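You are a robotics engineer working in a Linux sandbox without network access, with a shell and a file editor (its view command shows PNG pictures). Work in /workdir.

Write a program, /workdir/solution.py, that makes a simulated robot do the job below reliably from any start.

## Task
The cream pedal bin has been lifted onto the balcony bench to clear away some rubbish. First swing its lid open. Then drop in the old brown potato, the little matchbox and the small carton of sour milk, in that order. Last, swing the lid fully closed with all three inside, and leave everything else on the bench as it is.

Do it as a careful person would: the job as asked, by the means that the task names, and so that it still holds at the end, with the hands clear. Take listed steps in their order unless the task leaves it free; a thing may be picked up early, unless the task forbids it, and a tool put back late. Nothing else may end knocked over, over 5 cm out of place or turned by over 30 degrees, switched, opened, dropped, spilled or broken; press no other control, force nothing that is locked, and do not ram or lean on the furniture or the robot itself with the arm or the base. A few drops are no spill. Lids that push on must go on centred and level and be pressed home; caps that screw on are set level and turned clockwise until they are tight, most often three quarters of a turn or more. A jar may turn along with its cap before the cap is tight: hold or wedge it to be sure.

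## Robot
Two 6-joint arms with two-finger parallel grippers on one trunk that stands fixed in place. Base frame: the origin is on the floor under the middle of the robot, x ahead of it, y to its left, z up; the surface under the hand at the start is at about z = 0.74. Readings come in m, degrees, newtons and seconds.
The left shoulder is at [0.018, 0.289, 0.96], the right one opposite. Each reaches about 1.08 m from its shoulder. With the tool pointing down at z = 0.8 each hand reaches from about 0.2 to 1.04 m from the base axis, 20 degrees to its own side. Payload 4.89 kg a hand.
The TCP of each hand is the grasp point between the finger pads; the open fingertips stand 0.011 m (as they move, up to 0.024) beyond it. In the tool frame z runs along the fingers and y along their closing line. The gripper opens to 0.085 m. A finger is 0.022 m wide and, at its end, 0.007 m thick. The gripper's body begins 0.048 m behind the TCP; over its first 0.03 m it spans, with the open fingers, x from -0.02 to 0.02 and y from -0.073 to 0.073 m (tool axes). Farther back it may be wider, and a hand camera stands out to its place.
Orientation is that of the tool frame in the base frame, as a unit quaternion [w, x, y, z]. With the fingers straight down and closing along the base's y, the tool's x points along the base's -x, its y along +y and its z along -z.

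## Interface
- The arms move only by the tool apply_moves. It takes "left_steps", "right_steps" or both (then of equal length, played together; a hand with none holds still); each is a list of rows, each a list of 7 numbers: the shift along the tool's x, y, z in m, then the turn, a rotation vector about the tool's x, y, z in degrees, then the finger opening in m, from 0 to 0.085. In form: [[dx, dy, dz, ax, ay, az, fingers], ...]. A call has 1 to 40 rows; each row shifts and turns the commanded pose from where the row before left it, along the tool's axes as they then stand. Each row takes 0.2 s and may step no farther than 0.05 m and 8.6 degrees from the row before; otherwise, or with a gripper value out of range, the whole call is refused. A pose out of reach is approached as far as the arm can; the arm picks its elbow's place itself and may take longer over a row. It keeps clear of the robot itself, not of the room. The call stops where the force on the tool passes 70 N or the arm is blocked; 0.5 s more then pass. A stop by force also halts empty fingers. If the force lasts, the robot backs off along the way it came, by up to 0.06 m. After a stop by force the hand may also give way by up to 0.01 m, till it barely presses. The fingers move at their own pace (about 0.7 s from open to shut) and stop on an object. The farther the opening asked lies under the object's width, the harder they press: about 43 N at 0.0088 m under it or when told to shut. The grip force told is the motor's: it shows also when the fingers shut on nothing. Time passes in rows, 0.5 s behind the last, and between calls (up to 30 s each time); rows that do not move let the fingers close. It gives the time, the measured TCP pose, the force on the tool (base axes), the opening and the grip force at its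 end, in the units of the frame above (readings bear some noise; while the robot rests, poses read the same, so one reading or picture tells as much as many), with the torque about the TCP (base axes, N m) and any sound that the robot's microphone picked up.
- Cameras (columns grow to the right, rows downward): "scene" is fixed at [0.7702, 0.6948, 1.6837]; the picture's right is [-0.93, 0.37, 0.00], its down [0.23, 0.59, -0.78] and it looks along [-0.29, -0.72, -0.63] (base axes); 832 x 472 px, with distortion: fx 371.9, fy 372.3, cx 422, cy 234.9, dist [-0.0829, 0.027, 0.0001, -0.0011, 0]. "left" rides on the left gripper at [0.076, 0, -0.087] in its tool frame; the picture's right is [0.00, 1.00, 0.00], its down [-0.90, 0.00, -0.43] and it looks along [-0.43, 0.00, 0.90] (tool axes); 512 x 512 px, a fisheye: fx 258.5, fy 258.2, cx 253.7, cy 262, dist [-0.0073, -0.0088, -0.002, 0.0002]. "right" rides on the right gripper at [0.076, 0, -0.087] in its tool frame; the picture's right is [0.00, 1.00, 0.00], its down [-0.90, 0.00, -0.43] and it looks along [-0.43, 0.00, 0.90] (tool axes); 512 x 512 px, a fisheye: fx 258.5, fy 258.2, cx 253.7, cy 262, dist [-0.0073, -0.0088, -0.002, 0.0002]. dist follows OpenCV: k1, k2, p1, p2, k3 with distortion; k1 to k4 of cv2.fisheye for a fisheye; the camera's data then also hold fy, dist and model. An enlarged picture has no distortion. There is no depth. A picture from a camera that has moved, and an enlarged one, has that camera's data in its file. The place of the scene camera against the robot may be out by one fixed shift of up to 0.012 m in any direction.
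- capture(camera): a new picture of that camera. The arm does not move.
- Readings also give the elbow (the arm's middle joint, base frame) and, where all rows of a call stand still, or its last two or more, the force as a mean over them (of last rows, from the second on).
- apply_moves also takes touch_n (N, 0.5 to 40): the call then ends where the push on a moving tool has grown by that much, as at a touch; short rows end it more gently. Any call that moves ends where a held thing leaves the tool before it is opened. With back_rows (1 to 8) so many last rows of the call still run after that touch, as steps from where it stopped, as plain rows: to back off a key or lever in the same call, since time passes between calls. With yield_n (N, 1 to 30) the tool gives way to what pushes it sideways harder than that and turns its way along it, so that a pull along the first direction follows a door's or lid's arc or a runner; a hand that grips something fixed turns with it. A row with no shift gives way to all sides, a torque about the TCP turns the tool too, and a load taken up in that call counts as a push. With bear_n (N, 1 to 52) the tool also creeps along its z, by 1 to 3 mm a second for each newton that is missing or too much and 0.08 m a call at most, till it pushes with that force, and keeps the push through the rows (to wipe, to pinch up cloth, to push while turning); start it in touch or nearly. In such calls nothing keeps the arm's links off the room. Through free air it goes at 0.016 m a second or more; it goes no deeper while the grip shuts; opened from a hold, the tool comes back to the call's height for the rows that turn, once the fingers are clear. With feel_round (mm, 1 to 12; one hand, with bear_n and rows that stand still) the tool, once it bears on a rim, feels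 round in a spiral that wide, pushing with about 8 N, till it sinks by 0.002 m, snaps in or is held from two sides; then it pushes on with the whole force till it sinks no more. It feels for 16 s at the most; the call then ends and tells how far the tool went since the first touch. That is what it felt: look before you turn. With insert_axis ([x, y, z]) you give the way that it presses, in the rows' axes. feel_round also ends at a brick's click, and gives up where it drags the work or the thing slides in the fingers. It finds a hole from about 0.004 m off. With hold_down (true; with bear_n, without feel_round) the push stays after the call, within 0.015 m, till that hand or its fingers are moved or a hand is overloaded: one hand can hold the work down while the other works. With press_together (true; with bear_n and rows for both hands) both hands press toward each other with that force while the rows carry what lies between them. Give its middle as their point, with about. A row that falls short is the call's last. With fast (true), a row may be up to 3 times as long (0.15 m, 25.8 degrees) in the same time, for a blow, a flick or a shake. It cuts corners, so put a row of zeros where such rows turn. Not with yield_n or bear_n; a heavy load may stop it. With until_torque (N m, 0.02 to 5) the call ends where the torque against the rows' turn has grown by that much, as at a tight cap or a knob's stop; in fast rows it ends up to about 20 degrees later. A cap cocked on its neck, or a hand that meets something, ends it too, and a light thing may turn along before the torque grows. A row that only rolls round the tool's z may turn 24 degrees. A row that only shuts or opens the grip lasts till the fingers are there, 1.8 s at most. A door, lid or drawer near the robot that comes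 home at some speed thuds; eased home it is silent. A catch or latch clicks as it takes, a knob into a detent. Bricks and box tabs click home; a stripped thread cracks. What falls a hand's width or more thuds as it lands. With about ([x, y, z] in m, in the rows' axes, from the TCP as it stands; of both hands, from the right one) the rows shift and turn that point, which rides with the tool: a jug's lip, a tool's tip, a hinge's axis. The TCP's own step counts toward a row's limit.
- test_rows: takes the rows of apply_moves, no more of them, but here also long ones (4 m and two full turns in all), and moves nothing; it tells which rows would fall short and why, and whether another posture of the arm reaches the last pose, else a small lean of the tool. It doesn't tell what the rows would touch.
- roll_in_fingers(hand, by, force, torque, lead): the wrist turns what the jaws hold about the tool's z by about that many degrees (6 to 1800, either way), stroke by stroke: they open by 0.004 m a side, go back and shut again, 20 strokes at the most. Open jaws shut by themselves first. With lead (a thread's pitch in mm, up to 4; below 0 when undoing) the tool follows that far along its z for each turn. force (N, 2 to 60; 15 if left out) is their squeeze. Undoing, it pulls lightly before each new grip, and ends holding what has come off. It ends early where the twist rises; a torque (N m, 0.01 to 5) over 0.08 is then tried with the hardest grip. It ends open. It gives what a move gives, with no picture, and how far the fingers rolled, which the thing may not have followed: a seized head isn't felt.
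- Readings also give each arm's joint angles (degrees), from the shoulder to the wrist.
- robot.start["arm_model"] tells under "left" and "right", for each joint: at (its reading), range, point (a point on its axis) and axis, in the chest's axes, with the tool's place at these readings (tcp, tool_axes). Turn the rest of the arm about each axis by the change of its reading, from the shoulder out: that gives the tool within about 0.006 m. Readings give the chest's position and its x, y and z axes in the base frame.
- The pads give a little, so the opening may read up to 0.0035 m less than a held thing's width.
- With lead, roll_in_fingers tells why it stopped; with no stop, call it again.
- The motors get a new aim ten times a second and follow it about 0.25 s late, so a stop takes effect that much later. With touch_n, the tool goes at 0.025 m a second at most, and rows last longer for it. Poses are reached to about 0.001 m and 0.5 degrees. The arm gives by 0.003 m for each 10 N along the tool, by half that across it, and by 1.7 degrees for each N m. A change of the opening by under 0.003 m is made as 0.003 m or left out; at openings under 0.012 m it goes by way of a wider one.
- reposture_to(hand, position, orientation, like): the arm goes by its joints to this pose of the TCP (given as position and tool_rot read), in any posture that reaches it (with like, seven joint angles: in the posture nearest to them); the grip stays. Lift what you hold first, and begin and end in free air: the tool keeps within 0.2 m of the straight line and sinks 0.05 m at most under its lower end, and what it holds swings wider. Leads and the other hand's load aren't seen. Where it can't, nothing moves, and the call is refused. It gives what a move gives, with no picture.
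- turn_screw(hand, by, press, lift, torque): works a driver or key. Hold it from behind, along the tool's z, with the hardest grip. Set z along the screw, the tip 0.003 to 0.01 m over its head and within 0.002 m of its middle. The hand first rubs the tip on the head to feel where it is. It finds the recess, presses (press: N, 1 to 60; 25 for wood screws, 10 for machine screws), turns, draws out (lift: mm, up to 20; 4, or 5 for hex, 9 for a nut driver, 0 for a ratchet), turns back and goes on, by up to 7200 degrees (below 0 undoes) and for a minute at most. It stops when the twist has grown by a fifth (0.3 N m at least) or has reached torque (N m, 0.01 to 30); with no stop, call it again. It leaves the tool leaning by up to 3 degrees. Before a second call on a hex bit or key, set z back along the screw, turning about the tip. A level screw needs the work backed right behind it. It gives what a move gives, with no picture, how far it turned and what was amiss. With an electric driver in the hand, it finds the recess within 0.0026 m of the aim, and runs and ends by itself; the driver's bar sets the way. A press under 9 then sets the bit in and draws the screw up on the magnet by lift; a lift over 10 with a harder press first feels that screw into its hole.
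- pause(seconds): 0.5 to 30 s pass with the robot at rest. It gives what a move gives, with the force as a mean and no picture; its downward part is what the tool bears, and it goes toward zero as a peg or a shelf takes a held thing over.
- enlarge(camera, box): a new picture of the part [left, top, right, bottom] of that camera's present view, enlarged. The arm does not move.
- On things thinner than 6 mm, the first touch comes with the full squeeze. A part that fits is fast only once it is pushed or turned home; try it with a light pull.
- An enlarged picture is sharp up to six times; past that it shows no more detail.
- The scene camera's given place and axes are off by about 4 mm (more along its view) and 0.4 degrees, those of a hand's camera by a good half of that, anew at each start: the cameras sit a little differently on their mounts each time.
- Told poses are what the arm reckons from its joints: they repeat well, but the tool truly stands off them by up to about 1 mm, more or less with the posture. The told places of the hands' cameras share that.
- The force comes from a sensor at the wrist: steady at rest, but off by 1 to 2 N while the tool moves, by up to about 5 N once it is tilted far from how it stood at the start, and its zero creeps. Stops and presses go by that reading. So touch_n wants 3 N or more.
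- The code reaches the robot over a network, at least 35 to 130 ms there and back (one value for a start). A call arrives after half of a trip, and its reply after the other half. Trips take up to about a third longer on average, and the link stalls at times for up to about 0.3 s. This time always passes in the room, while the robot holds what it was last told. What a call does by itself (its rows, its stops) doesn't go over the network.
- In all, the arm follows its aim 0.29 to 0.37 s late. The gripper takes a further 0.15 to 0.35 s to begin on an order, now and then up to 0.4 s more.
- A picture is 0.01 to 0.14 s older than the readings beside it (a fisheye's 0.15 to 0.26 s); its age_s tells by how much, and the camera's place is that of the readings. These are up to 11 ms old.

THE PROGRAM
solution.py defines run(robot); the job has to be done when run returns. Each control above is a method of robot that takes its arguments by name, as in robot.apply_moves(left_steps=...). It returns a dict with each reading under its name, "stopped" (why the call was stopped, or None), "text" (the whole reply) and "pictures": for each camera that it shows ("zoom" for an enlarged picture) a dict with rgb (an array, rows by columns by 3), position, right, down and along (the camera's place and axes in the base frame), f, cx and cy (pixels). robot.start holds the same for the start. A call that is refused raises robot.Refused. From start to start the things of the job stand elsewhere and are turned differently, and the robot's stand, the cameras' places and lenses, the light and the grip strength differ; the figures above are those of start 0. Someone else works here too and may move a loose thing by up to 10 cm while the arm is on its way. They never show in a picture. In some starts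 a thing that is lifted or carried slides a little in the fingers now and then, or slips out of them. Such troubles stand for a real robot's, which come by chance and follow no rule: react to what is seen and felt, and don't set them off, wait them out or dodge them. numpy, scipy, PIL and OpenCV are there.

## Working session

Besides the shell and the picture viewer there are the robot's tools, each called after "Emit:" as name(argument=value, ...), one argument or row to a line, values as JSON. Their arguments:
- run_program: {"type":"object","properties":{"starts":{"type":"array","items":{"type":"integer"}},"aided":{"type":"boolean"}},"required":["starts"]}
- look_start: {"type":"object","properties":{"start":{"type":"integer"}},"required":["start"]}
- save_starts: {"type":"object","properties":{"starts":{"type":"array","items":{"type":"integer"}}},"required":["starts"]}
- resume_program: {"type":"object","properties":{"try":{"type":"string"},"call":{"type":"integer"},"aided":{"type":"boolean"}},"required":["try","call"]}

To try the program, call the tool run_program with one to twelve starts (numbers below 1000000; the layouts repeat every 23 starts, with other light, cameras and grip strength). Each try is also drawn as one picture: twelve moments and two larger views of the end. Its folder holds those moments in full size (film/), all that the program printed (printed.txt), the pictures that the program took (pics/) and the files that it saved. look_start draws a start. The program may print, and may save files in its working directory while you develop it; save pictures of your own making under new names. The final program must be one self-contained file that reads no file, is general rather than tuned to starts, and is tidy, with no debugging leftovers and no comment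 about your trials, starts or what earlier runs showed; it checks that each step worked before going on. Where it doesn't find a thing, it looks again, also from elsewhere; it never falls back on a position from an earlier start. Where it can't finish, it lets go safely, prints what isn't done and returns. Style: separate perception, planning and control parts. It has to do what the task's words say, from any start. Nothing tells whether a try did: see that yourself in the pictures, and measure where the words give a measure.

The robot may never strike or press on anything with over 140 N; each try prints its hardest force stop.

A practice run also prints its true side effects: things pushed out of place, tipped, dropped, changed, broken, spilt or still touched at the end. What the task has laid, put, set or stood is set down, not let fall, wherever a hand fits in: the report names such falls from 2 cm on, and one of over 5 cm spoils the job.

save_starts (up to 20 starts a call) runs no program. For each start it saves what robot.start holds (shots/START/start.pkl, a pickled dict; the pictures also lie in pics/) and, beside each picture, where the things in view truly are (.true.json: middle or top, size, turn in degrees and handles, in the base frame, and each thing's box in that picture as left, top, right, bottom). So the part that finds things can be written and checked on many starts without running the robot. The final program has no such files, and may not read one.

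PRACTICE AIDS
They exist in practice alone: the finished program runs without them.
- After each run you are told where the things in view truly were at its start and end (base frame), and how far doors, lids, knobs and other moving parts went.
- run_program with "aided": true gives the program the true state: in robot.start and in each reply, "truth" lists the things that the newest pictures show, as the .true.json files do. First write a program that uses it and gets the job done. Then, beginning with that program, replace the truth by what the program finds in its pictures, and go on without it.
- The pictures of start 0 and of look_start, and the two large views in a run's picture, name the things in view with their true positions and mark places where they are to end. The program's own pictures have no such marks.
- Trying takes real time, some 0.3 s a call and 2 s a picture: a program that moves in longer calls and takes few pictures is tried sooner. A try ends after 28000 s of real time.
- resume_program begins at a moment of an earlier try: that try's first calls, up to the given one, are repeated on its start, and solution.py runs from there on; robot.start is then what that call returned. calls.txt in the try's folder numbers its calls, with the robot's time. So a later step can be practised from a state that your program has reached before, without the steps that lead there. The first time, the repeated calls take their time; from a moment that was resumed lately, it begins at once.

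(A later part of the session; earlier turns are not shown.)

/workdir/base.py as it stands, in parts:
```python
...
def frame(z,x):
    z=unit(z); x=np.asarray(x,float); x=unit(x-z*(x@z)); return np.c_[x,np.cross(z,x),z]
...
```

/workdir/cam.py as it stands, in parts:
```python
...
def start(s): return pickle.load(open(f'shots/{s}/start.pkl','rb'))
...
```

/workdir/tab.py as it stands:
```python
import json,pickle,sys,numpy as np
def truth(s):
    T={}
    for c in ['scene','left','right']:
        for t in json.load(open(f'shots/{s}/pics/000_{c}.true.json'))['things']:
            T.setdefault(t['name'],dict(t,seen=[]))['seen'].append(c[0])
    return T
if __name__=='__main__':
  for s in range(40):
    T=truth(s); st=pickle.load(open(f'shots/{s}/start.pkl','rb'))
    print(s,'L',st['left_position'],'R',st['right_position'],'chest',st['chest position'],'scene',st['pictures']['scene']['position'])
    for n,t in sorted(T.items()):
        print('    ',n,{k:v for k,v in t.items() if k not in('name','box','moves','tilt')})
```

View /workdir/view/a.png

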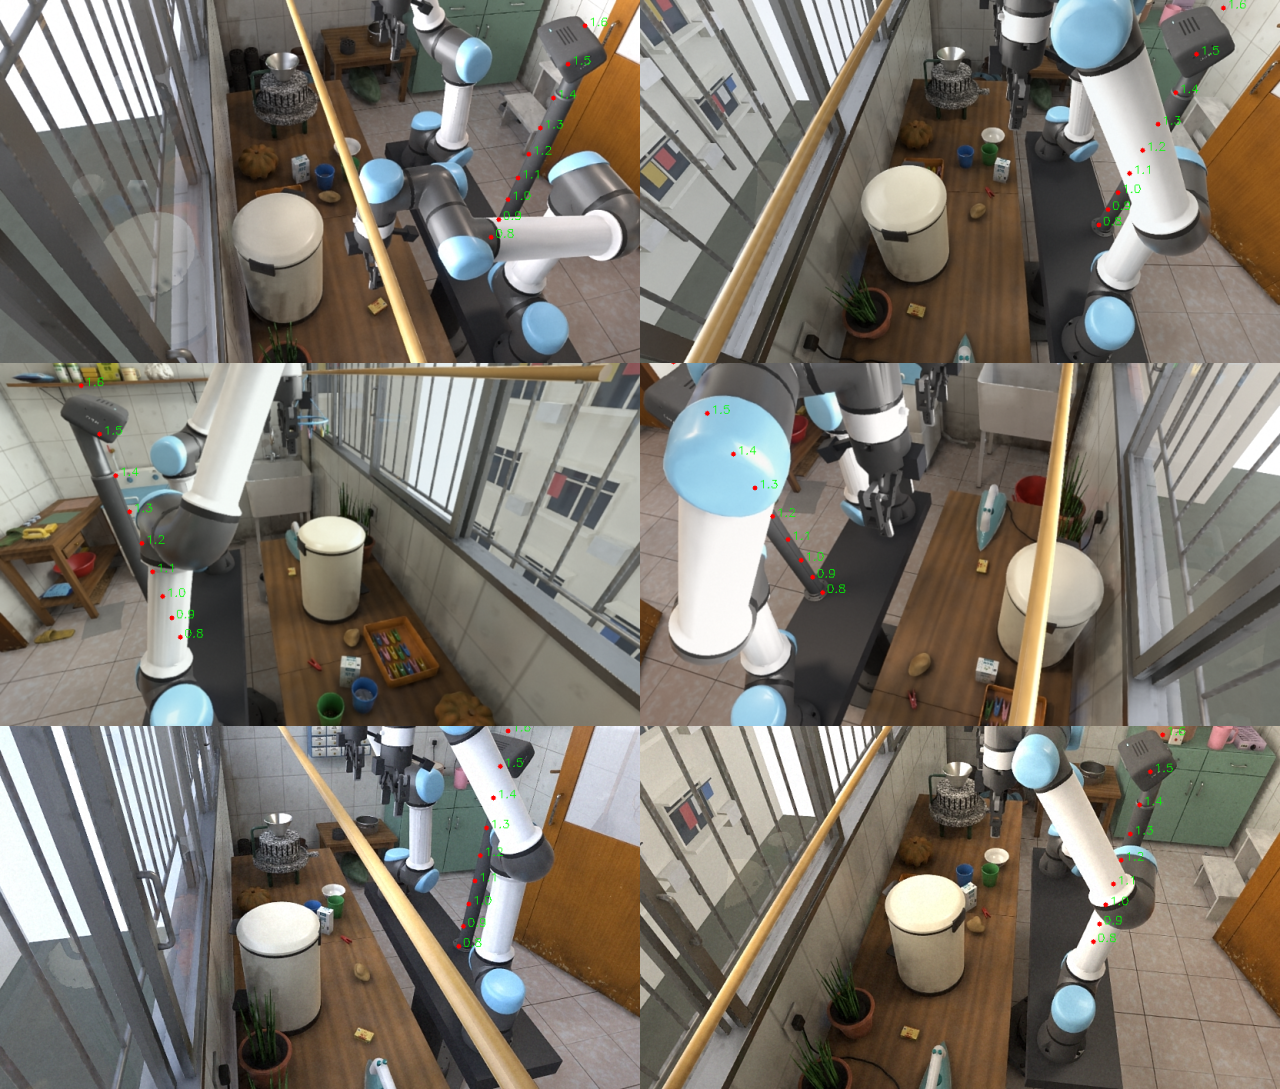

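```bash
mkdir -p /workdir/src; cd /workdir/src; cat > p0_head.py <<'E'
"""Open the pedal bin, drop in the potato, the matchbox and the milk carton, and shut it again.

Perception finds the bench, the bin and the rubbish in the cameras' pictures.
Planning turns that into collision-free arm paths, grasps and lid swings.
Control plays the plans and checks every step before the next one begins.
"""
import heapq
import itertools
from dataclasses import dataclass, field, replace

import cv2
import numpy as np
from scipy import ndimage, optimize
from scipy.spatial.transform import Rotation

# ======================================================================================
# Dimensions (m, degrees) and small geometry helpers
# ======================================================================================

BENCH_Z = 0.74
BENCH_DEPTH = 0.60
WALL_BEHIND_EDGE = 0.622        # the room's fixtures, measured from the bench's front edge
WINDOW_BEHIND_EDGE = 0.665
SILL_Z = 1.16
POLE_BEHIND_EDGE = 0.374        # the laundry pole runs along the bench, overhead
POLE_Z = 1.62

BIN_RADIUS = 0.125
BIN_INNER_RADIUS = 0.115
RIM_Z = BENCH_Z + 0.345
HINGE_Z = RIM_Z + 0.004
LID_RADIUS = 0.126
LID_HEIGHT = 0.033
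LID_OPEN = 94.0
TAB_REACH = 0.147               # from the lid's middle to the tab's outer edge
TAB_HALF_WIDTH = 0.036
TAB_ABOVE_HINGE = 0.002

JAWS_OPEN = 0.085

X, Y, Z = np.eye(3)


class Trouble(Exception):
    """A step could not be planned or did not work."""


def unit(v):
    v = np.asarray(v, float)
    return v / np.linalg.norm(v, axis=-1, keepdims=True)


def heading(degrees):
    """Level unit vector(s) at that angle from the base's x."""
    a = np.radians(degrees)
    return np.stack([np.cos(a), np.sin(a), np.zeros_like(a)], -1)


def turn(axis, degrees):
    return Rotation.from_rotvec(np.asarray(axis, float) * np.radians(degrees)).as_matrix()


def tool_axes(along, camera_side):
    """Tool frame(s) with the fingers pointing `along` and the camera toward `camera_side`."""
    z = unit(along)
    x = unit(camera_side - z * np.sum(camera_side * z, -1, keepdims=True))
    x, z = np.broadcast_arrays(x, z)
    return np.stack([x, np.cross(z, x), z], -1)


def angle_between(rot_a, rot_b):
    cosine = (np.sum(rot_a * rot_b, axis=(-2, -1)) - 1) / 2
    return np.degrees(np.arccos(np.clip(cosine, -1, 1)))


@dataclass
class Bin:
    """The pedal bin: its axis, the direction of tab and pedal, and the lid's angle."""
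    x: float
    y: float
    facing: float
    lid: float = 0.0

    @property
    def foot(self):
        return np.array([self.x, self.y, BENCH_Z])

    @property
    def hinge(self):
        return np.array([self.x, self.y, HINGE_Z]) - LID_RADIUS * heading(self.facing)

    def lid_axes(self, angle=None):
        """Columns: from the hinge to the tab, along the hinge, out of the lid's top."""
        a = np.radians(self.lid if angle is None else angle)[..., None]
        front = heading(self.facing)
        out, up = front * np.cos(a) + Z * np.sin(a), Z * np.cos(a) - front * np.sin(a)
        return np.stack([out, np.cross(up, out), up], -1)


E
cat > p2_plan.py <<'E'
# ======================================================================================
# Planning: kinematics, clearances, routes, grasps and the lid's swing
# ======================================================================================

class Kinematics:
    """Closed-form model of one arm, elbow up. The left arm mirrors the right one."""

    UPPER, FORE, SIDE, WRIST, TOOL = 0.425, 0.392, 0.134, 0.100, 0.242
    LOW = np.array([-120.0, -60.0, 12.0, -58.0, 14.0, -168.0])
    HIGH = np.array([120.0, 100.0, 155.0, 265.0, 166.0, 168.0])

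    def __init__(self, side, start):
        self.mirror = np.array([1.0, 1.0 if side == "right" else -1.0, 1.0])
        base = np.add(start["chest position"], start["arm_model"][side]["point"][0])
        self.shoulder = base * self.mirror

    def _flip(self, rot):
        return rot * self.mirror[:, None] * self.mirror[None, :]

    def joints(self, position, rot):
        """Joint angles (..., 6) for TCP poses; NaN where a pose is out of reach."""
        rot = self._flip(np.asarray(rot))
        z = rot[..., 2]
        w = np.asarray(position) * self.mirror - self.TOOL * z - self.shoulder
        z, x = np.broadcast_to(z, w.shape), np.broadcast_to(rot[..., 0], w.shape)
        with np.errstate(invalid="ignore", divide="ignore"):
            pan = np.arctan2(w[..., 1], w[..., 0]) - np.arcsin(self.SIDE / np.hypot(w[..., 0], w[..., 1]))
            ahead = heading(np.degrees(pan))
            swivel = np.arccos(np.clip(np.sum(z * np.cross(Z, ahead), -1), -1, 1))
            pitch = np.arctan2(-np.sum(z * ahead, -1), -z[..., 2])
            link = ahead * np.cos(pitch)[..., None] - Z * np.sin(pitch)[..., None]
            roll = np.arctan2(np.sum(x * np.cross(link, z), -1), -np.sum(x * link, -1))
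            w = w - self.WRIST * link
            out, up = np.sum(w * ahead, -1), w[..., 2]
            bend = np.arccos((out ** 2 + up ** 2 - self.UPPER ** 2 - self.FORE ** 2) / (2 * self.UPPER * self.FORE))
            lean = np.arctan2(out, up) - np.arctan2(self.FORE * np.sin(bend), self.UPPER + self.FORE * np.cos(bend))
        return np.degrees(np.stack([pan, lean, bend, lean + bend - pitch, swivel, roll], -1))

    def slack(self, q):
        """Degrees left to the nearest joint limit; negative where there is no such posture."""
        return np.nan_to_num(np.minimum(q - self.LOW, self.HIGH - q).min(-1), nan=-1.0)

    def _chain(self, q):
        _, lean, bend, wrist, swivel, roll = np.moveaxis(np.radians(q)[..., None], -2, 0)
        ahead = heading(q[..., 0])
        side = np.cross(Z, ahead)
        elbow = self.shoulder + self.UPPER * (np.sin(lean) * ahead + np.cos(lean) * Z)
        fore = elbow + self.FORE * (np.sin(lean + bend) * ahead + np.cos(lean + bend) * Z)
        pitch = lean + bend - wrist
        link = np.cos(pitch) * ahead - np.sin(pitch) * Z
        z = np.cos(swivel) * side - np.sin(swivel) * (np.sin(pitch) * ahead + np.cos(pitch) * Z)
        x = np.sin(roll) * np.cross(link, z) - np.cos(roll) * link
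        centre = fore + self.SIDE * side + self.WRIST * link
        return side, elbow, fore, link, centre, np.stack([x, np.cross(z, x), z], -1)

    def pose(self, q):
        *_, centre, rot = self._chain(q)
        return (centre + self.TOOL * rot[..., 2]) * self.mirror, self._flip(rot)

    def links(self, q):
        """Spheres (centres, radii) round the upper arm, the forearm and the wrist."""
        side, elbow, fore, link, centre, rot = self._chain(q)
        shoulder = np.broadcast_to(self.shoulder, elbow.shape)

        def spheres(*capsules):
            centres = [a + (b - a) * t for a, b, _, n in capsules for t in np.linspace(0, 1, n)]
            radii = [r for _, _, r, n in capsules for _ in range(n)]
            return np.stack(centres, -2) * self.mirror, np.array(radii)

        return (spheres((shoulder - 0.10 * Z, shoulder + 0.02 * Z, 0.07, 2),
                        (shoulder + 0.15 * side, elbow + 0.15 * side, 0.062, 8),
                        (elbow + 0.02 * side, elbow + 0.09 * side, 0.062, 2)),
                spheres((elbow + 0.007 * side, fore + 0.007 * side, 0.048, 10)),
                spheres((fore - 0.02 * side, fore + 0.09 * side, 0.046, 3),
                        (centre - 0.12 * link, centre - 0.04 * link, 0.046, 3),
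                        (centre - 0.02 * rot[..., 2], centre + 0.09 * rot[..., 2], 0.045, 4)))


def fingertip_reach(opening):
    """How far the fingertips stand beyond the TCP at an opening."""
    return 0.024 - 0.013 * (opening / JAWS_OPEN) ** 2.4


def finger_spheres(opening):
    """Rows x, y, z, radius in the tool frame, round the two pads."""
    tip, half = fingertip_reach(opening), opening / 2
    return np.array([(x, s * (half + r), z, r) for s in (-1, 1) for x in (-0.006, 0.006)
                     for z, r in ((tip - 0.005, 0.005), (tip - 0.016, 0.006), (tip - 0.029, 0.008))])


def gripper_spheres(opening):
    """Rows x, y, z, radius in the tool frame, round linkage, body, camera and back box."""
    half = opening / 2
    linkage = [(0, s * y, z, r) for s in (-1, 1)
               for y, z, r in ((half + 0.012, -0.032, 0.017), (0.028 + 0.65 * half, -0.056, 0.021),
                               (0.040 + 0.33 * half, -0.080, 0.022))]
    return np.array(linkage + [(0, 0, -0.070, 0.028), (0, 0, -0.105, 0.042), (0, 0, -0.135, 0.042),
                               (0.082, 0, -0.102, 0.024), (0.055, 0, -0.117, 0.014),
                               (-0.042, 0, -0.095, 0.022), (-0.042, 0, -0.118, 0.022)])


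def placed(spheres, position, rot):
    return position[..., None, :] + spheres[:, :3] @ np.swapaxes(rot, -1, -2), spheres[:, 3]


def joined(*groups):
    return np.concatenate([g[0] for g in groups], -2), np.concatenate([g[1] for g in groups])


def sphere_gap(a, b):
    """Least gap between two groups of spheres."""
    square = (np.sum(a[0] ** 2, -1)[..., :, None] + np.sum(b[0] ** 2, -1)[..., None, :]
              - 2 * a[0] @ np.swapaxes(b[0], -1, -2))
    return (np.sqrt(np.maximum(square, 0)) - a[1][:, None] - b[1]).min((-2, -1))


def solid_distance(*overshoots):
    """Signed distance to a solid, from how far a point lies past each of its faces."""
    over = np.stack(np.broadcast_arrays(*overshoots))
    return np.linalg.norm(np.maximum(over, 0), axis=0) + np.minimum(over.max(0), 0)


def bin_distance(pedal_bin, points, lid_angle=None):
    """Distance from points (..., n, 3) to the bin's wall, pedal, hinge, lid and tab."""
    front = heading(pedal_bin.facing)
    u, v, h = np.moveaxis((points - pedal_bin.foot) @ np.stack([front, np.cross(Z, front), Z], -1), -1, 0)
    r, rim = np.hypot(u, v), RIM_Z - BENCH_Z
    a, b, c = np.moveaxis((points - pedal_bin.hinge) @ pedal_bin.lid_axes(lid_angle), -1, 0)
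    lid_r = np.hypot(a - LID_RADIUS, b)
    return np.minimum.reduce([
        solid_distance(np.maximum(r - BIN_RADIUS, BIN_INNER_RADIUS - r), h - rim),
        solid_distance(np.abs(u - 0.15) - 0.03, np.abs(v) - 0.045, h - 0.05),
        solid_distance(np.abs(u + 0.128) - 0.01, np.abs(v) - 0.04, np.abs(h - rim) - 0.02),
        np.maximum(solid_distance(lid_r - LID_RADIUS, np.maximum(-c - 0.004, c - LID_HEIGHT)),
                   (lid_r - LID_RADIUS + c - 0.008) / np.sqrt(2)),
        solid_distance(np.abs(a - LID_RADIUS - TAB_REACH + 0.015) - 0.015, np.abs(b) - TAB_HALF_WIDTH,
                       np.abs(c - TAB_ABOVE_HINGE) - 0.003)])


def room_distance(edge, points):
    """Distance to the wall, the window, the laundry pole and the robot's own mast."""
    x, y, z = np.moveaxis(points, -1, 0)
    return np.minimum.reduce([
        solid_distance(edge + WALL_BEHIND_EDGE - x, z - SILL_Z),
        edge + WINDOW_BEHIND_EDGE - x,
        np.hypot(x - edge - POLE_BEHIND_EDGE, z - POLE_Z) - 0.03,
        solid_distance(np.hypot(x + 0.08, y) - 0.06, z - 1.5),
        np.linalg.norm(points - (-0.05, 0.0, 1.53), axis=-1) - 0.14,
        1.85 - z])


@dataclass
class Planner:
    """Clearances and routes for one arm, as the world stands now."""
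    arm: Kinematics
    edge: float                 # x of the bench's front edge
    bin: Bin                    # None while it has not been found
    clutter: object             # function: points -> distance to the things on the bench
    other_arm: tuple            # spheres
    opening: float = JAWS_OPEN
    load: np.ndarray = None     # spheres of what the hand holds, in the tool frame

    def clearance(self, q, lid_angle=None, fingers_touch=None):
        """Least gap (m) at postures q. `fingers_touch` ("lid", "bench") exempts the pads from that."""
        usable = self.arm.slack(q) >= 0
        gaps = np.full(usable.shape, -1.0)
        if lid_angle is not None:
            lid_angle = np.broadcast_to(lid_angle, usable.shape)[usable]
        q = q[usable]
        if len(q) == 0:
            return gaps
        position, rot = self.arm.pose(q)
        upper, fore, wrist = self.arm.links(q)
        gripper = placed(gripper_spheres(self.opening), position, rot)
        tips = finger_spheres(self.opening)
        tips = placed(tips if self.load is None else np.vstack([tips, self.load]), position, rot)
        hand = joined(gripper, tips)
        points, radii = whole = joined((upper[0][:, 3:], upper[1][3:]), fore, wrist, hand)
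        pads = np.arange(len(radii)) >= len(radii) - len(tips[1])

        def least(distance, exempt=None):
            return np.where(pads & (exempt is not None and exempt == fingers_touch), 1.0, distance - radii).min(-1)

        plate = solid_distance(points[..., 0] - 0.17, np.abs(points[..., 1]) - 0.6, points[..., 2] - 0.81)
        found = [least(room_distance(self.edge, points)), least(plate), least(self.clutter(points)),
                 least(points[..., 2] - BENCH_Z, "bench"), sphere_gap(whole, self.other_arm) - 0.03,
                 sphere_gap(joined(wrist, hand), upper) - 0.01, sphere_gap(hand, fore) + 0.01]
        if self.bin is not None:
            found.append(least(bin_distance(self.bin, points, lid_angle), "lid"))
        gaps[usable] = np.minimum.reduce(found)
        return gaps

    def clearance_at(self, position, rot, **options):
        return self.clearance(self.arm.joints(position, rot), **options)

    def line_clearance(self, start, end, rot, samples=6, **options):
        """Least gap along straight TCP moves (broadcast over leading axes)."""
        t = np.linspace(0, 1, samples)[:, None]
        points = start[..., None, :] * (1 - t) + end[..., None, :] * t
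        return self.clearance_at(points, rot[..., None, :, :], **options).min(-1)

    @staticmethod
    def effort(q_a, q_b):
        """Roughly how far (m) the arm's parts travel between postures."""
        return np.linalg.norm(np.radians(q_a - q_b) * (0.7, 0.7, 0.5, 0.3, 0.3, 0.1), axis=-1)

    def _keeps_off_floor(self, q):
        """What the hand holds is carried over the bench."""
        if self.load is None:
            return np.ones(q.shape[:-1], bool)
        return self.arm.pose(q)[0][..., 0] > self.edge + 0.02

    def _waypoints(self, q_start, q_goal, count, rng):
        """Random postures whose tool turns and stands about as at the route's two ends."""
        ends, rots = self.arm.pose(np.array([q_start, q_goal]))
        share = rng.random((count, 1))
        position = ends[0] * (1 - share) + ends[1] * share + rng.normal(0, 0.13, (count, 3)) + 0.05 * Z
        near_end = rng.random(count) < 0.3
        position[near_end] = (ends[rng.integers(2, size=count)] + rng.normal(0, 0.06, (count, 3)))[near_end]
        rot = self.arm.pose(q_start * (1 - share) + q_goal * share)[1]
        return self.arm.joints(position, Rotation.from_rotvec(rng.normal(0, 0.2, (count, 3))).as_matrix() @ rot)

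    def route(self, q_start, q_goal):
        """Postures from start to goal, joined by straight lines in joint space; None if none is found."""
        rng = np.random.default_rng(0)
        ends = np.array([q_start, q_goal])
        end_gaps = self.clearance(ends)
        for margin, count in ((0.04, 250), (0.025, 500), (0.012, 1200)):
            def is_free(a, b):
                q = np.linspace(a, b, 2 + int(self.effort(a, b) / 0.012))
                away = self.effort(q[:, None], ends)
                needed = np.minimum(margin, (end_gaps - 0.003 + 0.1 * away).min(1))
                return np.all((self.clearance(q) >= needed) & (self._keeps_off_floor(q) | (away.min(1) < 0.08)))

            if is_free(q_start, q_goal):
                return ends
            nodes = self._waypoints(q_start, q_goal, count, rng)
            nodes = nodes[self.clearance(nodes) >= margin]
            nodes = np.vstack([ends, nodes[self._keeps_off_floor(nodes)]])
            path = self._search(nodes, is_free)
            if path is not None:
                return nodes[path]
        return None

    def _search(self, nodes, is_free, budget=500):
        """A* from node 0 to node 1; an edge is checked only when it is about to be used."""
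        cost = self.effort(nodes[:, None], nodes[None]) + 0.05
        queue, paths = [(0.0, 0.0, 0, None)], {}
        while queue and budget > 0:
            _, so_far, node, parent = heapq.heappop(queue)
            if node in paths:
                continue
            if parent is not None:
                budget -= 1
                if not is_free(nodes[parent], nodes[node]):
                    continue
            paths[node] = paths.get(parent, []) + [node]
            if node == 1:
                return paths[node]
            for other in {1, *np.argsort(cost[node])[1:16]} - paths.keys():
                total = so_far + cost[node, other]
                heapq.heappush(queue, (total + 1.5 * cost[other, 1], total, other, node))
        return None


FORK_GAP = 0.026                # jaw opening that cages the tab without gripping it
FORK_WIDE = 0.045               # opening while the jaws slide on and off the tab
FORK_STANDOFF = 0.05


@dataclass
class Swing:
    """A way to lead the lid by its tab, which lies loosely between the two fingers.

    The fingers point at the tab from `shut_yaw` to `open_yaw` degrees beside the lid's middle
    line, `tilt` degrees out of its plane. `flip` (+1, -1) chooses the side the camera is on.
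    """
    shut_yaw: float
    open_yaw: float
    tilt: float
    flip: int

    def poses(self, pedal_bin, lid_angle, back=0.0):
        lid_angle, back = np.broadcast_arrays(np.asarray(lid_angle, float), back)
        yaw = self.shut_yaw + (self.open_yaw - self.shut_yaw) * lid_angle / LID_OPEN
        level = heading(yaw)
        along = -level * np.cos(np.radians(self.tilt)) - Z * np.sin(np.radians(self.tilt))
        rot = tool_axes(along, self.flip * np.cross(Z, level))
        inset = 0.011 * np.abs(level[..., 1]) + 0.006 * abs(np.sin(np.radians(self.tilt))) * np.abs(level[..., 0])
        tips = X * (2 * LID_RADIUS + 0.005 + inset)[..., None] + TAB_ABOVE_HINGE * Z
        tips = tips + 0.008 * level[..., 1:2] * Y - 0.008 * np.sin(np.radians(self.tilt)) * Z
        tcp = tips - along * (fingertip_reach(FORK_GAP) + back)[..., None]
        axes = pedal_bin.lid_axes(lid_angle)
        return pedal_bin.hinge + (axes @ tcp[..., None])[..., 0], axes @ rot


def plan_swings(planner):
    """Usable swings as (merit, swing), the roomiest first."""
    lid_angle = np.r_[0, 0, np.linspace(0, LID_OPEN, 9), LID_OPEN, LID_OPEN]
    back = FORK_STANDOFF * np.r_[1, 0.5, np.zeros(9), 0.5, 1]
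    planner = replace(planner, opening=FORK_WIDE)
    yaws = np.arange(-90, 91, 15)
    found = []
    for tilt, flip in itertools.product((-15, 0, 15, 28), (-1, 1)):
        swings = [Swing(a, b, tilt, flip) for a in yaws for b in yaws if abs(a - b) <= 45]
        position, rot = map(np.array, zip(*(s.poses(planner.bin, lid_angle, back) for s in swings)))
        q = planner.arm.joints(position, rot)
        gaps = planner.clearance(q, lid_angle=lid_angle, fingers_touch="lid")
        smooth = np.nan_to_num(np.abs(np.diff(q, axis=1)).max((1, 2)), nan=360) < 45
        for swing, gap, slack, is_smooth in zip(swings, gaps.min(1), planner.arm.slack(q).min(1), smooth):
            if gap > 0.004 and is_smooth:
                merit = (min(gap, 0.025) + 0.0004 * min(slack, 20) - 0.0002 * abs(tilt)
                         - 0.00008 * abs(swing.shut_yaw - swing.open_yaw))
                found.append((merit, swing))
    return sorted(found, key=lambda entry: -entry[0])


E
cd ..; cat > t_plan.py <<'E'
import time,sys,pickle
exec(open('src/p0_head.py').read()+open('src/p2_plan.py').read())
from tab import truth
from cam import start
EDGE=[.222,.222,.222,.222,.272,.422,.222,.272,.222,.272,.272,.272,.272,.222,.222,.322,.222,.272,.322,.272,.222,.222,.222]
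def quat(q): return Rotation.from_quat([*q[1:],q[0]]).as_matrix()
st=start(0); K={s:Kinematics(s,st) for s in('left','right')}
for s in K:
    q=K[s].joints(np.array(st[s+'_position']),quat(st[s+'_tool_rot'])); print(q.round(1),st[s+'_joint angles'],K[s].pose(q)[0])
print(K['right'].joints(np.array([0.5004,-0.2498,1.08]),quat([-0.499,0.502,0.501,0.499])).round(1),[-26.8, 11.4, 0.0, 108.4, 30.6, 26.7, 0.7])
def parked(side):
    k=K[side]; sg=1 if side=='left' else -1
    q=k.joints(np.array([0.33,sg*0.62,1.25]),tool_axes(-Z,-X)); p,R=k.pose(q)
    return joined(*k.links(q),placed(gripper_spheres(.085),p,R))
if __name__=='__main__':
 for s in range(23):
    T=truth(s); b=T['pedal bin']; B=Bin(*b['centre'][:2],b['yaw']-90); out=[]; t=time.time()
    for side,o in (('left','right'),('right','left')):
        P=Planner(K[side],EDGE[s],B,lambda p:p[...,2]-0.9,parked(o))
        f=plan_swings(P); out.append((len(f),)+((round(f[0][0],3),tuple(map(int,vars(f[0][1]).values()))) if f else ()))
    print(s,B.x,B.y,(B.facing+180)%360-180,out,round(time.time()-t,1))
E
python3 t_plan.py
```

```text
[17.6  0.7 35.1 35.7 90.  17.7] [17.7, 0.7, 0.0, 35.1, 35.8, 90.0, 17.7] [0.3375 0.1911 1.4612]
[23.   7.9 27.  34.8 90.  23. ] [23.0, 7.8, 0.0, 27.0, 34.8, 90.0, 23.0] [ 0.359  -0.1475  1.4608]
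[-26.7  11.5 108.4  30.5  26.7   0.6] [-26.8, 11.4, 0.0, 108.4, 30.6, 26.7, 0.7]
0 0.635 0.091 65.0 [(61, np.float64(0.03), (75, 75, 0, 1)), (0,)] 0.8
1 0.688 0.029 -118.0 [(43, np.float64(0.032), (-75, -75, 0, -1)), (0,)] 0.9
2 0.653 0.069 176.0 [(0,), (8, np.float64(0.025), (75, 75, 0, -1))] 1.1
3 0.685 0.164 57.0 [(49, np.float64(0.025), (45, 45, 28, 1)), (0,)] 0.9
4 0.559 0.147 -175.0 [(2, np.float64(0.008), (-15, -60, 0, -1)), (8, np.float64(0.025), (75, 75, 0, -1))] 1.0
5 0.783 0.048 100.0 [(9, np.float64(0.031), (75, 75, 0, 1)), (20, np.float64(0.026), (75, 75, 15, 1))] 0.9
6 0.624 0.11 -94.0 [(26, np.float64(0.025), (-30, -45, 28, -1)), (9, np.float64(0.029), (-75, -75, 0, -1))] 0.9
7 0.537 0.085 11.0 [(84, np.float64(0.03), (60, 60, 0, -1)), (24, np.float64(0.021), (-75, -75, 28, -1))] 0.6
8 0.678 0.049 81.0 [(66, np.float64(0.033), (60, 60, 0, 1)), (0,)] 0.6
9 0.637 0.129 -163.0 [(18, np.float64(0.028), (-15, -60, 0, 1)), (0,)] 0.8
10 0.699 0.123 -84.0 [(14, np.float64(0.018), (-90, -90, 28, -1)), (4, np.float64(0.029), (-75, -75, 0, -1))] 0.6
11 0.736 0.154 88.0 [(61, np.float64(0.033), (60, 60, 0, 1)), (4, np.float64(0.008), (90, 90, 28, 1))] 0.5
12 0.612 0.107 106.0 [(42, np.float64(0.027), (75, 75, 0, -1)), (8, np.float64(0.018), (90, 90, 28, 1))] 0.7
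13 0.647 0.122 -12.0 [(0,), (8, np.float64(0.018), (-90, -90, 28, -1))] 0.5
14 0.674 0.016 -179.0 [(0,), (0,)] 0.8
15 0.465 0.091 -75.0 [(19, np.float64(0.026), (-45, -45, 15, -1)), (8, np.float64(0.029), (-45, -45, 0, -1))] 0.9
16 0.526 0.137 -91.0 [(32, np.float64(0.027), (-30, -30, 28, -1)), (0,)] 0.8
17 0.672 0.052 172.0 [(0,), (8, np.float64(0.025), (75, 75, 0, -1))] 1.0
18 0.753 0.124 -167.0 [(0,), (0,)] 1.3
19 0.591 0.065 -9.0 [(11, np.float64(0.02), (75, 45, 28, 1)), (33, np.float64(0.023), (-60, -60, 28, -1))] 0.8
20 0.665 0.085 -99.0 [(30, np.float64(0.026), (-75, -75, 15, -1)), (0,)] 1.0
21 0.524 0.156 -22.0 [(31, np.float64(0.019), (90, 90, 0, -1)), (45, np.float64(0.024), (-75, -75, 0, -1))] 0.7
22 0.708 0.127 -93.0 [(25, np.float64(0.025), (-75, -75, 15, -1)), (0,)] 0.6
```

```bash
cd /workdir; python3 - <<'E'
s=open('src/p2_plan.py').read()
i=s.index('FORK_GAP = ')
s=s[:i]+'''FORK_STANDOFF = 0.05            # the jaws slide on and off the tab over this distance
FORK_SPREAD = 0.016             # and are opened by this much more while they do


def fork_poses(pedal_bin, lid_angle, yaw, tilt, flip, back=0.0):
    """TCP poses with the tab between the fingers (all arguments broadcast).

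    The fingers point at the tab from `yaw` degrees beside the lid's middle line and `tilt` degrees
    above its plane, `back` short of their place; `flip` (+1, -1) chooses the camera's side.
    """
    lid_angle, yaw, tilt, back = np.broadcast_arrays(np.asarray(lid_angle, float), yaw, np.radians(tilt), back)
    level = heading(yaw)
    along = -level * np.cos(tilt)[..., None] - Z * np.sin(tilt)[..., None]
    overlap = 0.012
    clear_of_rim = 2 * LID_RADIUS + 0.005 + overlap * np.abs(level[..., :1]) + 0.011 * np.abs(level[..., 1:2])
    on_tab = clear_of_rim * X + 0.017 * level[..., 1:2] * Y + TAB_ABOVE_HINGE * Z
    tcp = on_tab - along * (fingertip_reach(0.03) - overlap + back)[..., None]
    axes = pedal_bin.lid_axes(lid_angle)
    return pedal_bin.hinge + (axes @ tcp[..., None])[..., 0], axes @ tool_axes(along, flip * np.cross(Z, level))


@dataclass
class Swing:
    """A way to lead the lid by its tab, which lies loosely between the two fingers."""
    shut: np.ndarray            # the fork's yaw and tilt with the lid shut
    open: np.ndarray            # and with the lid open
    flip: int

    @property
    def gap(self):
        """The opening that cages the tab without gripping it."""
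        return 0.020 + 0.032 * np.tan(np.radians(max(abs(self.shut[1]), abs(self.open[1]))))

    def poses(self, pedal_bin, lid_angle, back=0.0):
        share = np.asarray(lid_angle, float)[..., None] / LID_OPEN
        yaw, tilt = np.moveaxis(self.shut * (1 - share) + self.open * share, -1, 0)
        return fork_poses(pedal_bin, lid_angle, yaw, tilt, self.flip, back)


def plan_swings(planner):
    """Usable swings as (merit, swing), the roomiest first."""
    planner = replace(planner, opening=0.045)
    slants = np.array([(yaw, tilt) for yaw in range(-100, 101, 10) for tilt in range(-40, 41, 10)
                       if abs(np.sin(np.radians(tilt)) * np.cos(np.radians(yaw))) < 0.27], float)

    def merit(q, lid_angle):
        gap = planner.clearance(q, lid_angle=lid_angle, fingers_touch="lid").min(-1)
        return np.where(gap > 0.004, np.minimum(gap, 0.025) + 0.0005 * np.minimum(planner.arm.slack(q).min(-1), 15), -1)

    def best_slants(lid_angle, flip, allowed):
        poses = fork_poses(planner.bin, lid_angle, allowed[:, :1], allowed[:, 1:], flip, np.linspace(0, FORK_STANDOFF, 3))
        value = merit(planner.arm.joints(*poses), lid_angle) - 0.00015 * np.abs(allowed[:, 1])
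        return [(value[i], allowed[i]) for i in np.argsort(-value)[:40] if value[i] > -0.5]

    found = []
    arc = np.linspace(0, LID_OPEN, 11)
    for flip in (-1, 1):
        pairs = itertools.product(best_slants(0.0, flip, slants[slants[:, 1] >= 0]), best_slants(LID_OPEN, flip, slants))
        options = [(min(a, b) + 0.2 * max(a, b) - 0.00008 * np.abs(shut - opened).sum(), Swing(shut, opened, flip))
                   for (a, shut), (b, opened) in pairs if abs(shut[0] - opened[0]) <= 70]
        options = sorted(options, key=lambda entry: -entry[0])[:400]
        if options:
            q = planner.arm.joints(*map(np.array, zip(*(swing.poses(planner.bin, arc) for _, swing in options))))
            smooth = np.nan_to_num(np.abs(np.diff(q, axis=1)).max((1, 2)), nan=360) < 30
            found += [(ends + between, swing) for (ends, swing), between, is_smooth
                      in zip(options, merit(q, arc), smooth) if between > 0 and is_smooth]
    return sorted(found, key=lambda entry: -entry[0])


'''
open('src/p2_plan.py','w').write(s)
s=open('t_plan.py').read()
s=s[:s.index("if __name__")]+'''def trial(e,B):
    out=[]
    for side,o in (('left','right'),('right','left')):
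        P=Planner(K[side],e,B,lambda p:p[...,2]-0.9,parked(o))
        f=plan_swings(P); out.append(f"{side[0]} {len(f)}"+(f" {f[0][0]:.3f} {f[0][1].shut} {f[0][1].open} {f[0][1].flip}" if f else ''))
    return out
if __name__=='__main__':
 for s in range(23):
    T=truth(s); b=T['pedal bin']; B=Bin(*b['centre'][:2],b['yaw']-90); t=time.time()
    print(s,B.x,B.y,(B.facing+180)%360-180,trial(EDGE[s],B),round(time.time()-t,1))
 rng=np.random.default_rng(1); n=0
 for i in range(150):
    e=rng.choice([.222,.222,.272,.322,.372,.422]); B=Bin(e+rng.uniform(.14,.49),rng.uniform(0,.18),rng.uniform(-180,180))
    if B.x>0.8 or B.x+max(.125,.18*np.cos(np.radians(B.facing)),-.16*np.cos(np.radians(B.facing)))>e+.62: continue
    o=trial(e,B); n+=1
    if o==['l 0','r 0']: print('none',e,B)
 print(n)
'''
open('t_plan.py','w').write(s)
E
python3 t_plan.py | tail -n +4
```

```text
0 0.635 0.091 65.0 ['l 408 0.064 [10.  0.] [50.  0.] 1', 'r 52 0.036 [90. 40.] [90. 40.] 1'] 1.4
1 0.688 0.029 -118.0 ['l 556 0.066 [-70.   0.] [-70.   0.] -1', 'r 427 0.055 [-60.   0.] [-60. -30.] -1'] 1.4
2 0.653 0.069 176.0 ['l 371 0.063 [-50.   0.] [-50. -20.] -1', 'r 750 0.063 [60.  0.] [ 60. -10.] -1'] 2.3
3 0.685 0.164 57.0 ['l 348 0.061 [40. 20.] [50.  0.] 1', 'r 0'] 1.8
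4 0.559 0.147 -175.0 ['l 162 0.057 [ 0. 10.] [-60. -10.] 1', 'r 721 0.063 [60.  0.] [ 60. -10.] -1'] 2.6
5 0.783 0.048 100.0 ['l 568 0.062 [70.  0.] [70.  0.] 1', 'r 331 0.054 [80. 20.] [80. 20.] 1'] 1.7
6 0.624 0.11 -94.0 ['l 330 0.052 [-80.  20.] [-80.  20.] -1', 'r 710 0.060 [-70.   0.] [-70. -10.] -1'] 1.6
7 0.537 0.085 11.0 ['l 722 0.066 [60.  0.] [60.  0.] -1', 'r 476 0.053 [-70.  30.] [-70.  30.] -1'] 1.9
8 0.678 0.049 81.0 ['l 731 0.069 [60.  0.] [60.  0.] 1', 'r 168 0.045 [90. 40.] [90. 40.] 1'] 2.1
9 0.637 0.129 -163.0 ['l 726 0.067 [-30.   0.] [-60.   0.] -1', 'r 277 0.051 [50.  0.] [ 70. -30.] -1'] 2.8
10 0.699 0.123 -84.0 ['l 288 0.055 [-40.  20.] [-40.  20.] -1', 'r 528 0.060 [-70.   0.] [-70. -10.] -1'] 2.8
11 0.736 0.154 88.0 ['l 668 0.069 [60.  0.] [60.  0.] 1', 'r 92 0.036 [90. 40.] [90. 40.] 1'] 1.7
12 0.612 0.107 106.0 ['l 738 0.064 [40.  0.] [50.  0.] -1', 'r 279 0.050 [80. 40.] [80. 40.] 1'] 2.9
13 0.647 0.122 -12.0 ['l 0', 'r 128 0.043 [-90.  40.] [-90.  40.] -1'] 0.4
14 0.674 0.016 -179.0 ['l 636 0.061 [-50.   0.] [-50. -20.] -1', 'r 567 0.059 [60.  0.] [ 60. -20.] -1'] 2.3
15 0.465 0.091 -75.0 ['l 395 0.068 [-40.  20.] [-40.  20.] -1', 'r 632 0.068 [-50.   0.] [-40.   0.] -1'] 1.6
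16 0.526 0.137 -91.0 ['l 334 0.062 [-40.  20.] [-40.  20.] -1', 'r 385 0.064 [-50.   0.] [-50. -20.] -1'] 1.5
17 0.672 0.052 172.0 ['l 255 0.057 [-40.   0.] [-60. -20.] -1', 'r 718 0.063 [60.  0.] [ 60. -10.] -1'] 2.1
18 0.753 0.124 -167.0 ['l 572 0.059 [-60.   0.] [-60. -20.] -1', 'r 0'] 0.7
19 0.591 0.065 -9.0 ['l 430 0.051 [80. 20.] [60. 20.] 1', 'r 443 0.056 [-60.  30.] [-60.  30.] -1'] 1.4
20 0.665 0.085 -99.0 ['l 376 0.054 [-80.  20.] [-80.  20.] -1', 'r 537 0.059 [-60.   0.] [-60. -20.] -1'] 1.2
21 0.524 0.156 -22.0 ['l 393 0.051 [-80.  20.] [-60.  10.] -1', 'r 422 0.056 [-50.  20.] [-50.  20.] -1'] 1.6
22 0.708 0.127 -93.0 ['l 324 0.054 [-80.  20.] [-80.  20.] -1', 'r 380 0.053 [-70.   0.] [-80. -20.] -1'] 1.4
134
```

```bash
cd /workdir; cat > src/p3_hand.py <<'E'
# ======================================================================================
# Control: moving the hands
# ======================================================================================

class Link:
    """The robot together with its latest readings."""

    def __init__(self, robot):
        self.robot = robot
        self.readings = robot.start

    def call(self, control, **arguments):
        reply = getattr(self.robot, control)(**arguments)
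        if "left_position" in reply:
            self.readings = reply
        return reply


class Hand:
    """Turns poses in the base frame into rows for one arm."""

    def __init__(self, link, side):
        self.link, self.side = link, side
        self.arm = Kinematics(side, link.robot.start)
        self.outward = 1.0 if side == "left" else -1.0
        self.opening = JAWS_OPEN
        self.load = None

    def reading(self, name):
        return self.link.readings[f"{self.side}_{name}"]

    @property
    def pose(self):
        w, *xyz = self.reading("tool_rot")
        return np.array(self.reading("position")), Rotation.from_quat([*xyz, w]).as_matrix()

    @property
    def joints(self):
        return self.arm.joints(*self.pose)

    @property
    def spheres(self):
        hand = np.vstack([gripper_spheres(self.opening), finger_spheres(self.opening)])
        return joined(*self.arm.links(self.joints), placed(hand, *self.pose))

    def follow(self, positions, rots, **options):
        """Pass through the poses, one row each. Returns why the hand stopped early, or None."""
        position, rot = self.pose
        rows = []
        for next_position, next_rot in zip(positions, rots):
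            twist = Rotation.from_matrix(rot.T @ next_rot).as_rotvec(degrees=True)
            shift = next_position - position
            parts = int(max(np.linalg.norm(shift) / 0.048, np.linalg.norm(twist) / 8.4)) + 1
            for _ in range(parts):
                rows.append([*map(float, rot.T @ shift / parts), *map(float, twist / parts), float(self.opening)])
                rot = rot @ Rotation.from_rotvec(twist / parts, degrees=True).as_matrix()
            position = next_position
        for chunk in np.array_split(np.array(rows), -(-len(rows) // 40)):
            stopped = self.link.call("apply_moves", **{f"{self.side}_steps": chunk.tolist()}, **options)["stopped"]
            if stopped:
                return stopped
        if np.linalg.norm(self.pose[0] - position) > 0.008 or angle_between(self.pose[1], rot) > 3:
            return "the hand fell short of its aim"
        return None

    @staticmethod
    def eased(length):
        """Shares of a move, one a row, that start and end gently; `length` counts full-speed rows."""
        speeds = np.r_[0.3, 0.65, np.ones(max(0, int(np.ceil(length - 1.9)))), 0.65, 0.3]
        return np.cumsum(speeds) / speeds.sum()

    def straight(self, position, rot=None, step=0.03, **options):
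        start, start_rot = self.pose
        twist = Rotation.from_matrix(start_rot.T @ (start_rot if rot is None else rot)).as_rotvec()
        share = self.eased(max(np.linalg.norm(position - start) / step, np.degrees(np.linalg.norm(twist)) / 6))[:, None]
        rots = start_rot @ Rotation.from_rotvec(share * twist).as_matrix()
        return self.follow(start + share * (position - start), rots, **options)

    def along(self, route):
        """Follow a route of postures."""
        step = 0.045 if self.load is None else 0.035
        postures = []
        for a, b in zip(route, route[1:]):
            positions, rots = self.arm.pose(np.linspace(a, b, 11))
            length = 10 * max(np.linalg.norm(np.diff(positions, axis=0), axis=1).max() / step,
                              angle_between(rots[1:], rots[:-1]).max() / 8, np.abs(b - a).max() / 100)
            postures.append(a + self.eased(length)[:, None] * (b - a))
        return self.follow(*self.arm.pose(np.vstack(postures)))

    def set_jaws(self, opening):
        self.opening = opening
        self.link.call("apply_moves", **{f"{self.side}_steps": [[0.0] * 6 + [float(opening)]] * 2})

    def picture(self):
        return self.link.call("capture", camera=self.side)["pictures"][self.side]


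E
cat > src/dev1.py <<'E'
import json
def run(robot):
    link=Link(robot); H={s:Hand(link,s) for s in ('left','right')}; O={'left':'right','right':'left'}
    T={t['name']:t for t in robot.start['truth']}
    b=T['pedal bin']; B=Bin(*b['centre'][:2],b['yaw']-90)
    key=(B.x,B.y); edge=EDGES[key]
    def planner(s,ceil=0.9): return Planner(H[s].arm,edge,B,lambda p:p[...,2]-ceil,H[O[s]].spheres,H[s].opening)
    def goto(s,p,R,ceil=0.9):
        P=planner(s,ceil); q=H[s].arm.joints(np.array(p,float),R)
        if P.clearance(q)<0: print('bad goal',s,p,P.clearance(q)); return False
        r=P.route(H[s].joints,q)
        if r is None: print('no route',s,p); return False
        st=H[s].along(r)
        if st: print('STOP',s,p,st,len(r),[l for l in link.readings['text'].split('\n') if 'reach' in l])
        return not st
    D=tool_axes(-Z,-X)
    def park(s): return goto(s,[0.36,H[s].outward*0.62,1.25],D)
    def rep(tag,s):
        r=link.call('capture',camera=s); tr=r['truth']
        print(tag,H[s].reading('ft_force'),[(x.get('now'),x['centre'],x.get('yaw')) for x in tr if 'bin' in x['name']])
    def heard(): 
        for l in link.readings['text'].split('\n'):
            if 'heard' in l: print(l)
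    park('left')
    for x,y in [(0.2,-0.15),(0.5,-0.2),(0.5,-0.5),(0.2,-0.55)]:
        if goto('right',[edge+x,y,1.25],D): H['right'].picture()
    park('right')
    for x,y in [(0.2,0.5),(0.5,0.45),(0.2,0.15)]:
        if goto('left',[edge+x,y,1.25],D): H['left'].picture()
    if goto('left',[B.x+0.076,B.y,1.25],D) or goto('left',[B.x,B.y,1.25],D): H['left'].picture()
    park('left')
    opts=sorted([(m,s,w) for s in H for m,w in plan_swings(planner(s))[:3]],key=lambda e:-e[0])
    m,s,w=opts[0]; h=H[s]; print(m,s,w)
    def swing(a0,a1):
        h.set_jaws(w.gap+FORK_SPREAD)
        if not goto(s,*w.poses(B,a0,FORK_STANDOFF)): return
        h.picture()
        st=h.straight(*w.poses(B,a0),step=0.012); heard()
        h.set_jaws(w.gap); heard(); rep('in %s'%st,s)
        a=a0+(a1-a0)*(1-np.cos(np.linspace(0,np.pi,37)[1:]))/2
        st=h.follow(*w.poses(B,a)); heard(); B.lid=a1
        print(h.reading('ft_force'))
        h.set_jaws(w.gap+FORK_SPREAD); heard()
        h.straight(*w.poses(B,a1,FORK_STANDOFF),step=0.02); heard(); rep('out %s'%st,s)
    swing(0,LID_OPEN)
    h.set_jaws(JAWS_OPEN); park(s)
    link.call('capture',camera='scene')
    swing(LID_OPEN,0)
    h.set_jaws(JAWS_OPEN); park(s)
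E
python3 - <<'E' > /workdir/src/edges.py
from tab import truth
EDGE=[.222,.222,.222,.222,.272,.422,.222,.272,.222,.272,.272,.272,.272,.222,.222,.322,.222,.272,.322,.272,.222,.222,.222]
print('EDGES=',{tuple(truth(s)['pedal bin']['centre'][:2]):EDGE[s] for s in range(23)})
E
cat src/p0_head.py src/p2_plan.py src/p3_hand.py src/edges.py src/dev1.py > solution.py
```

```text
(no output)
```

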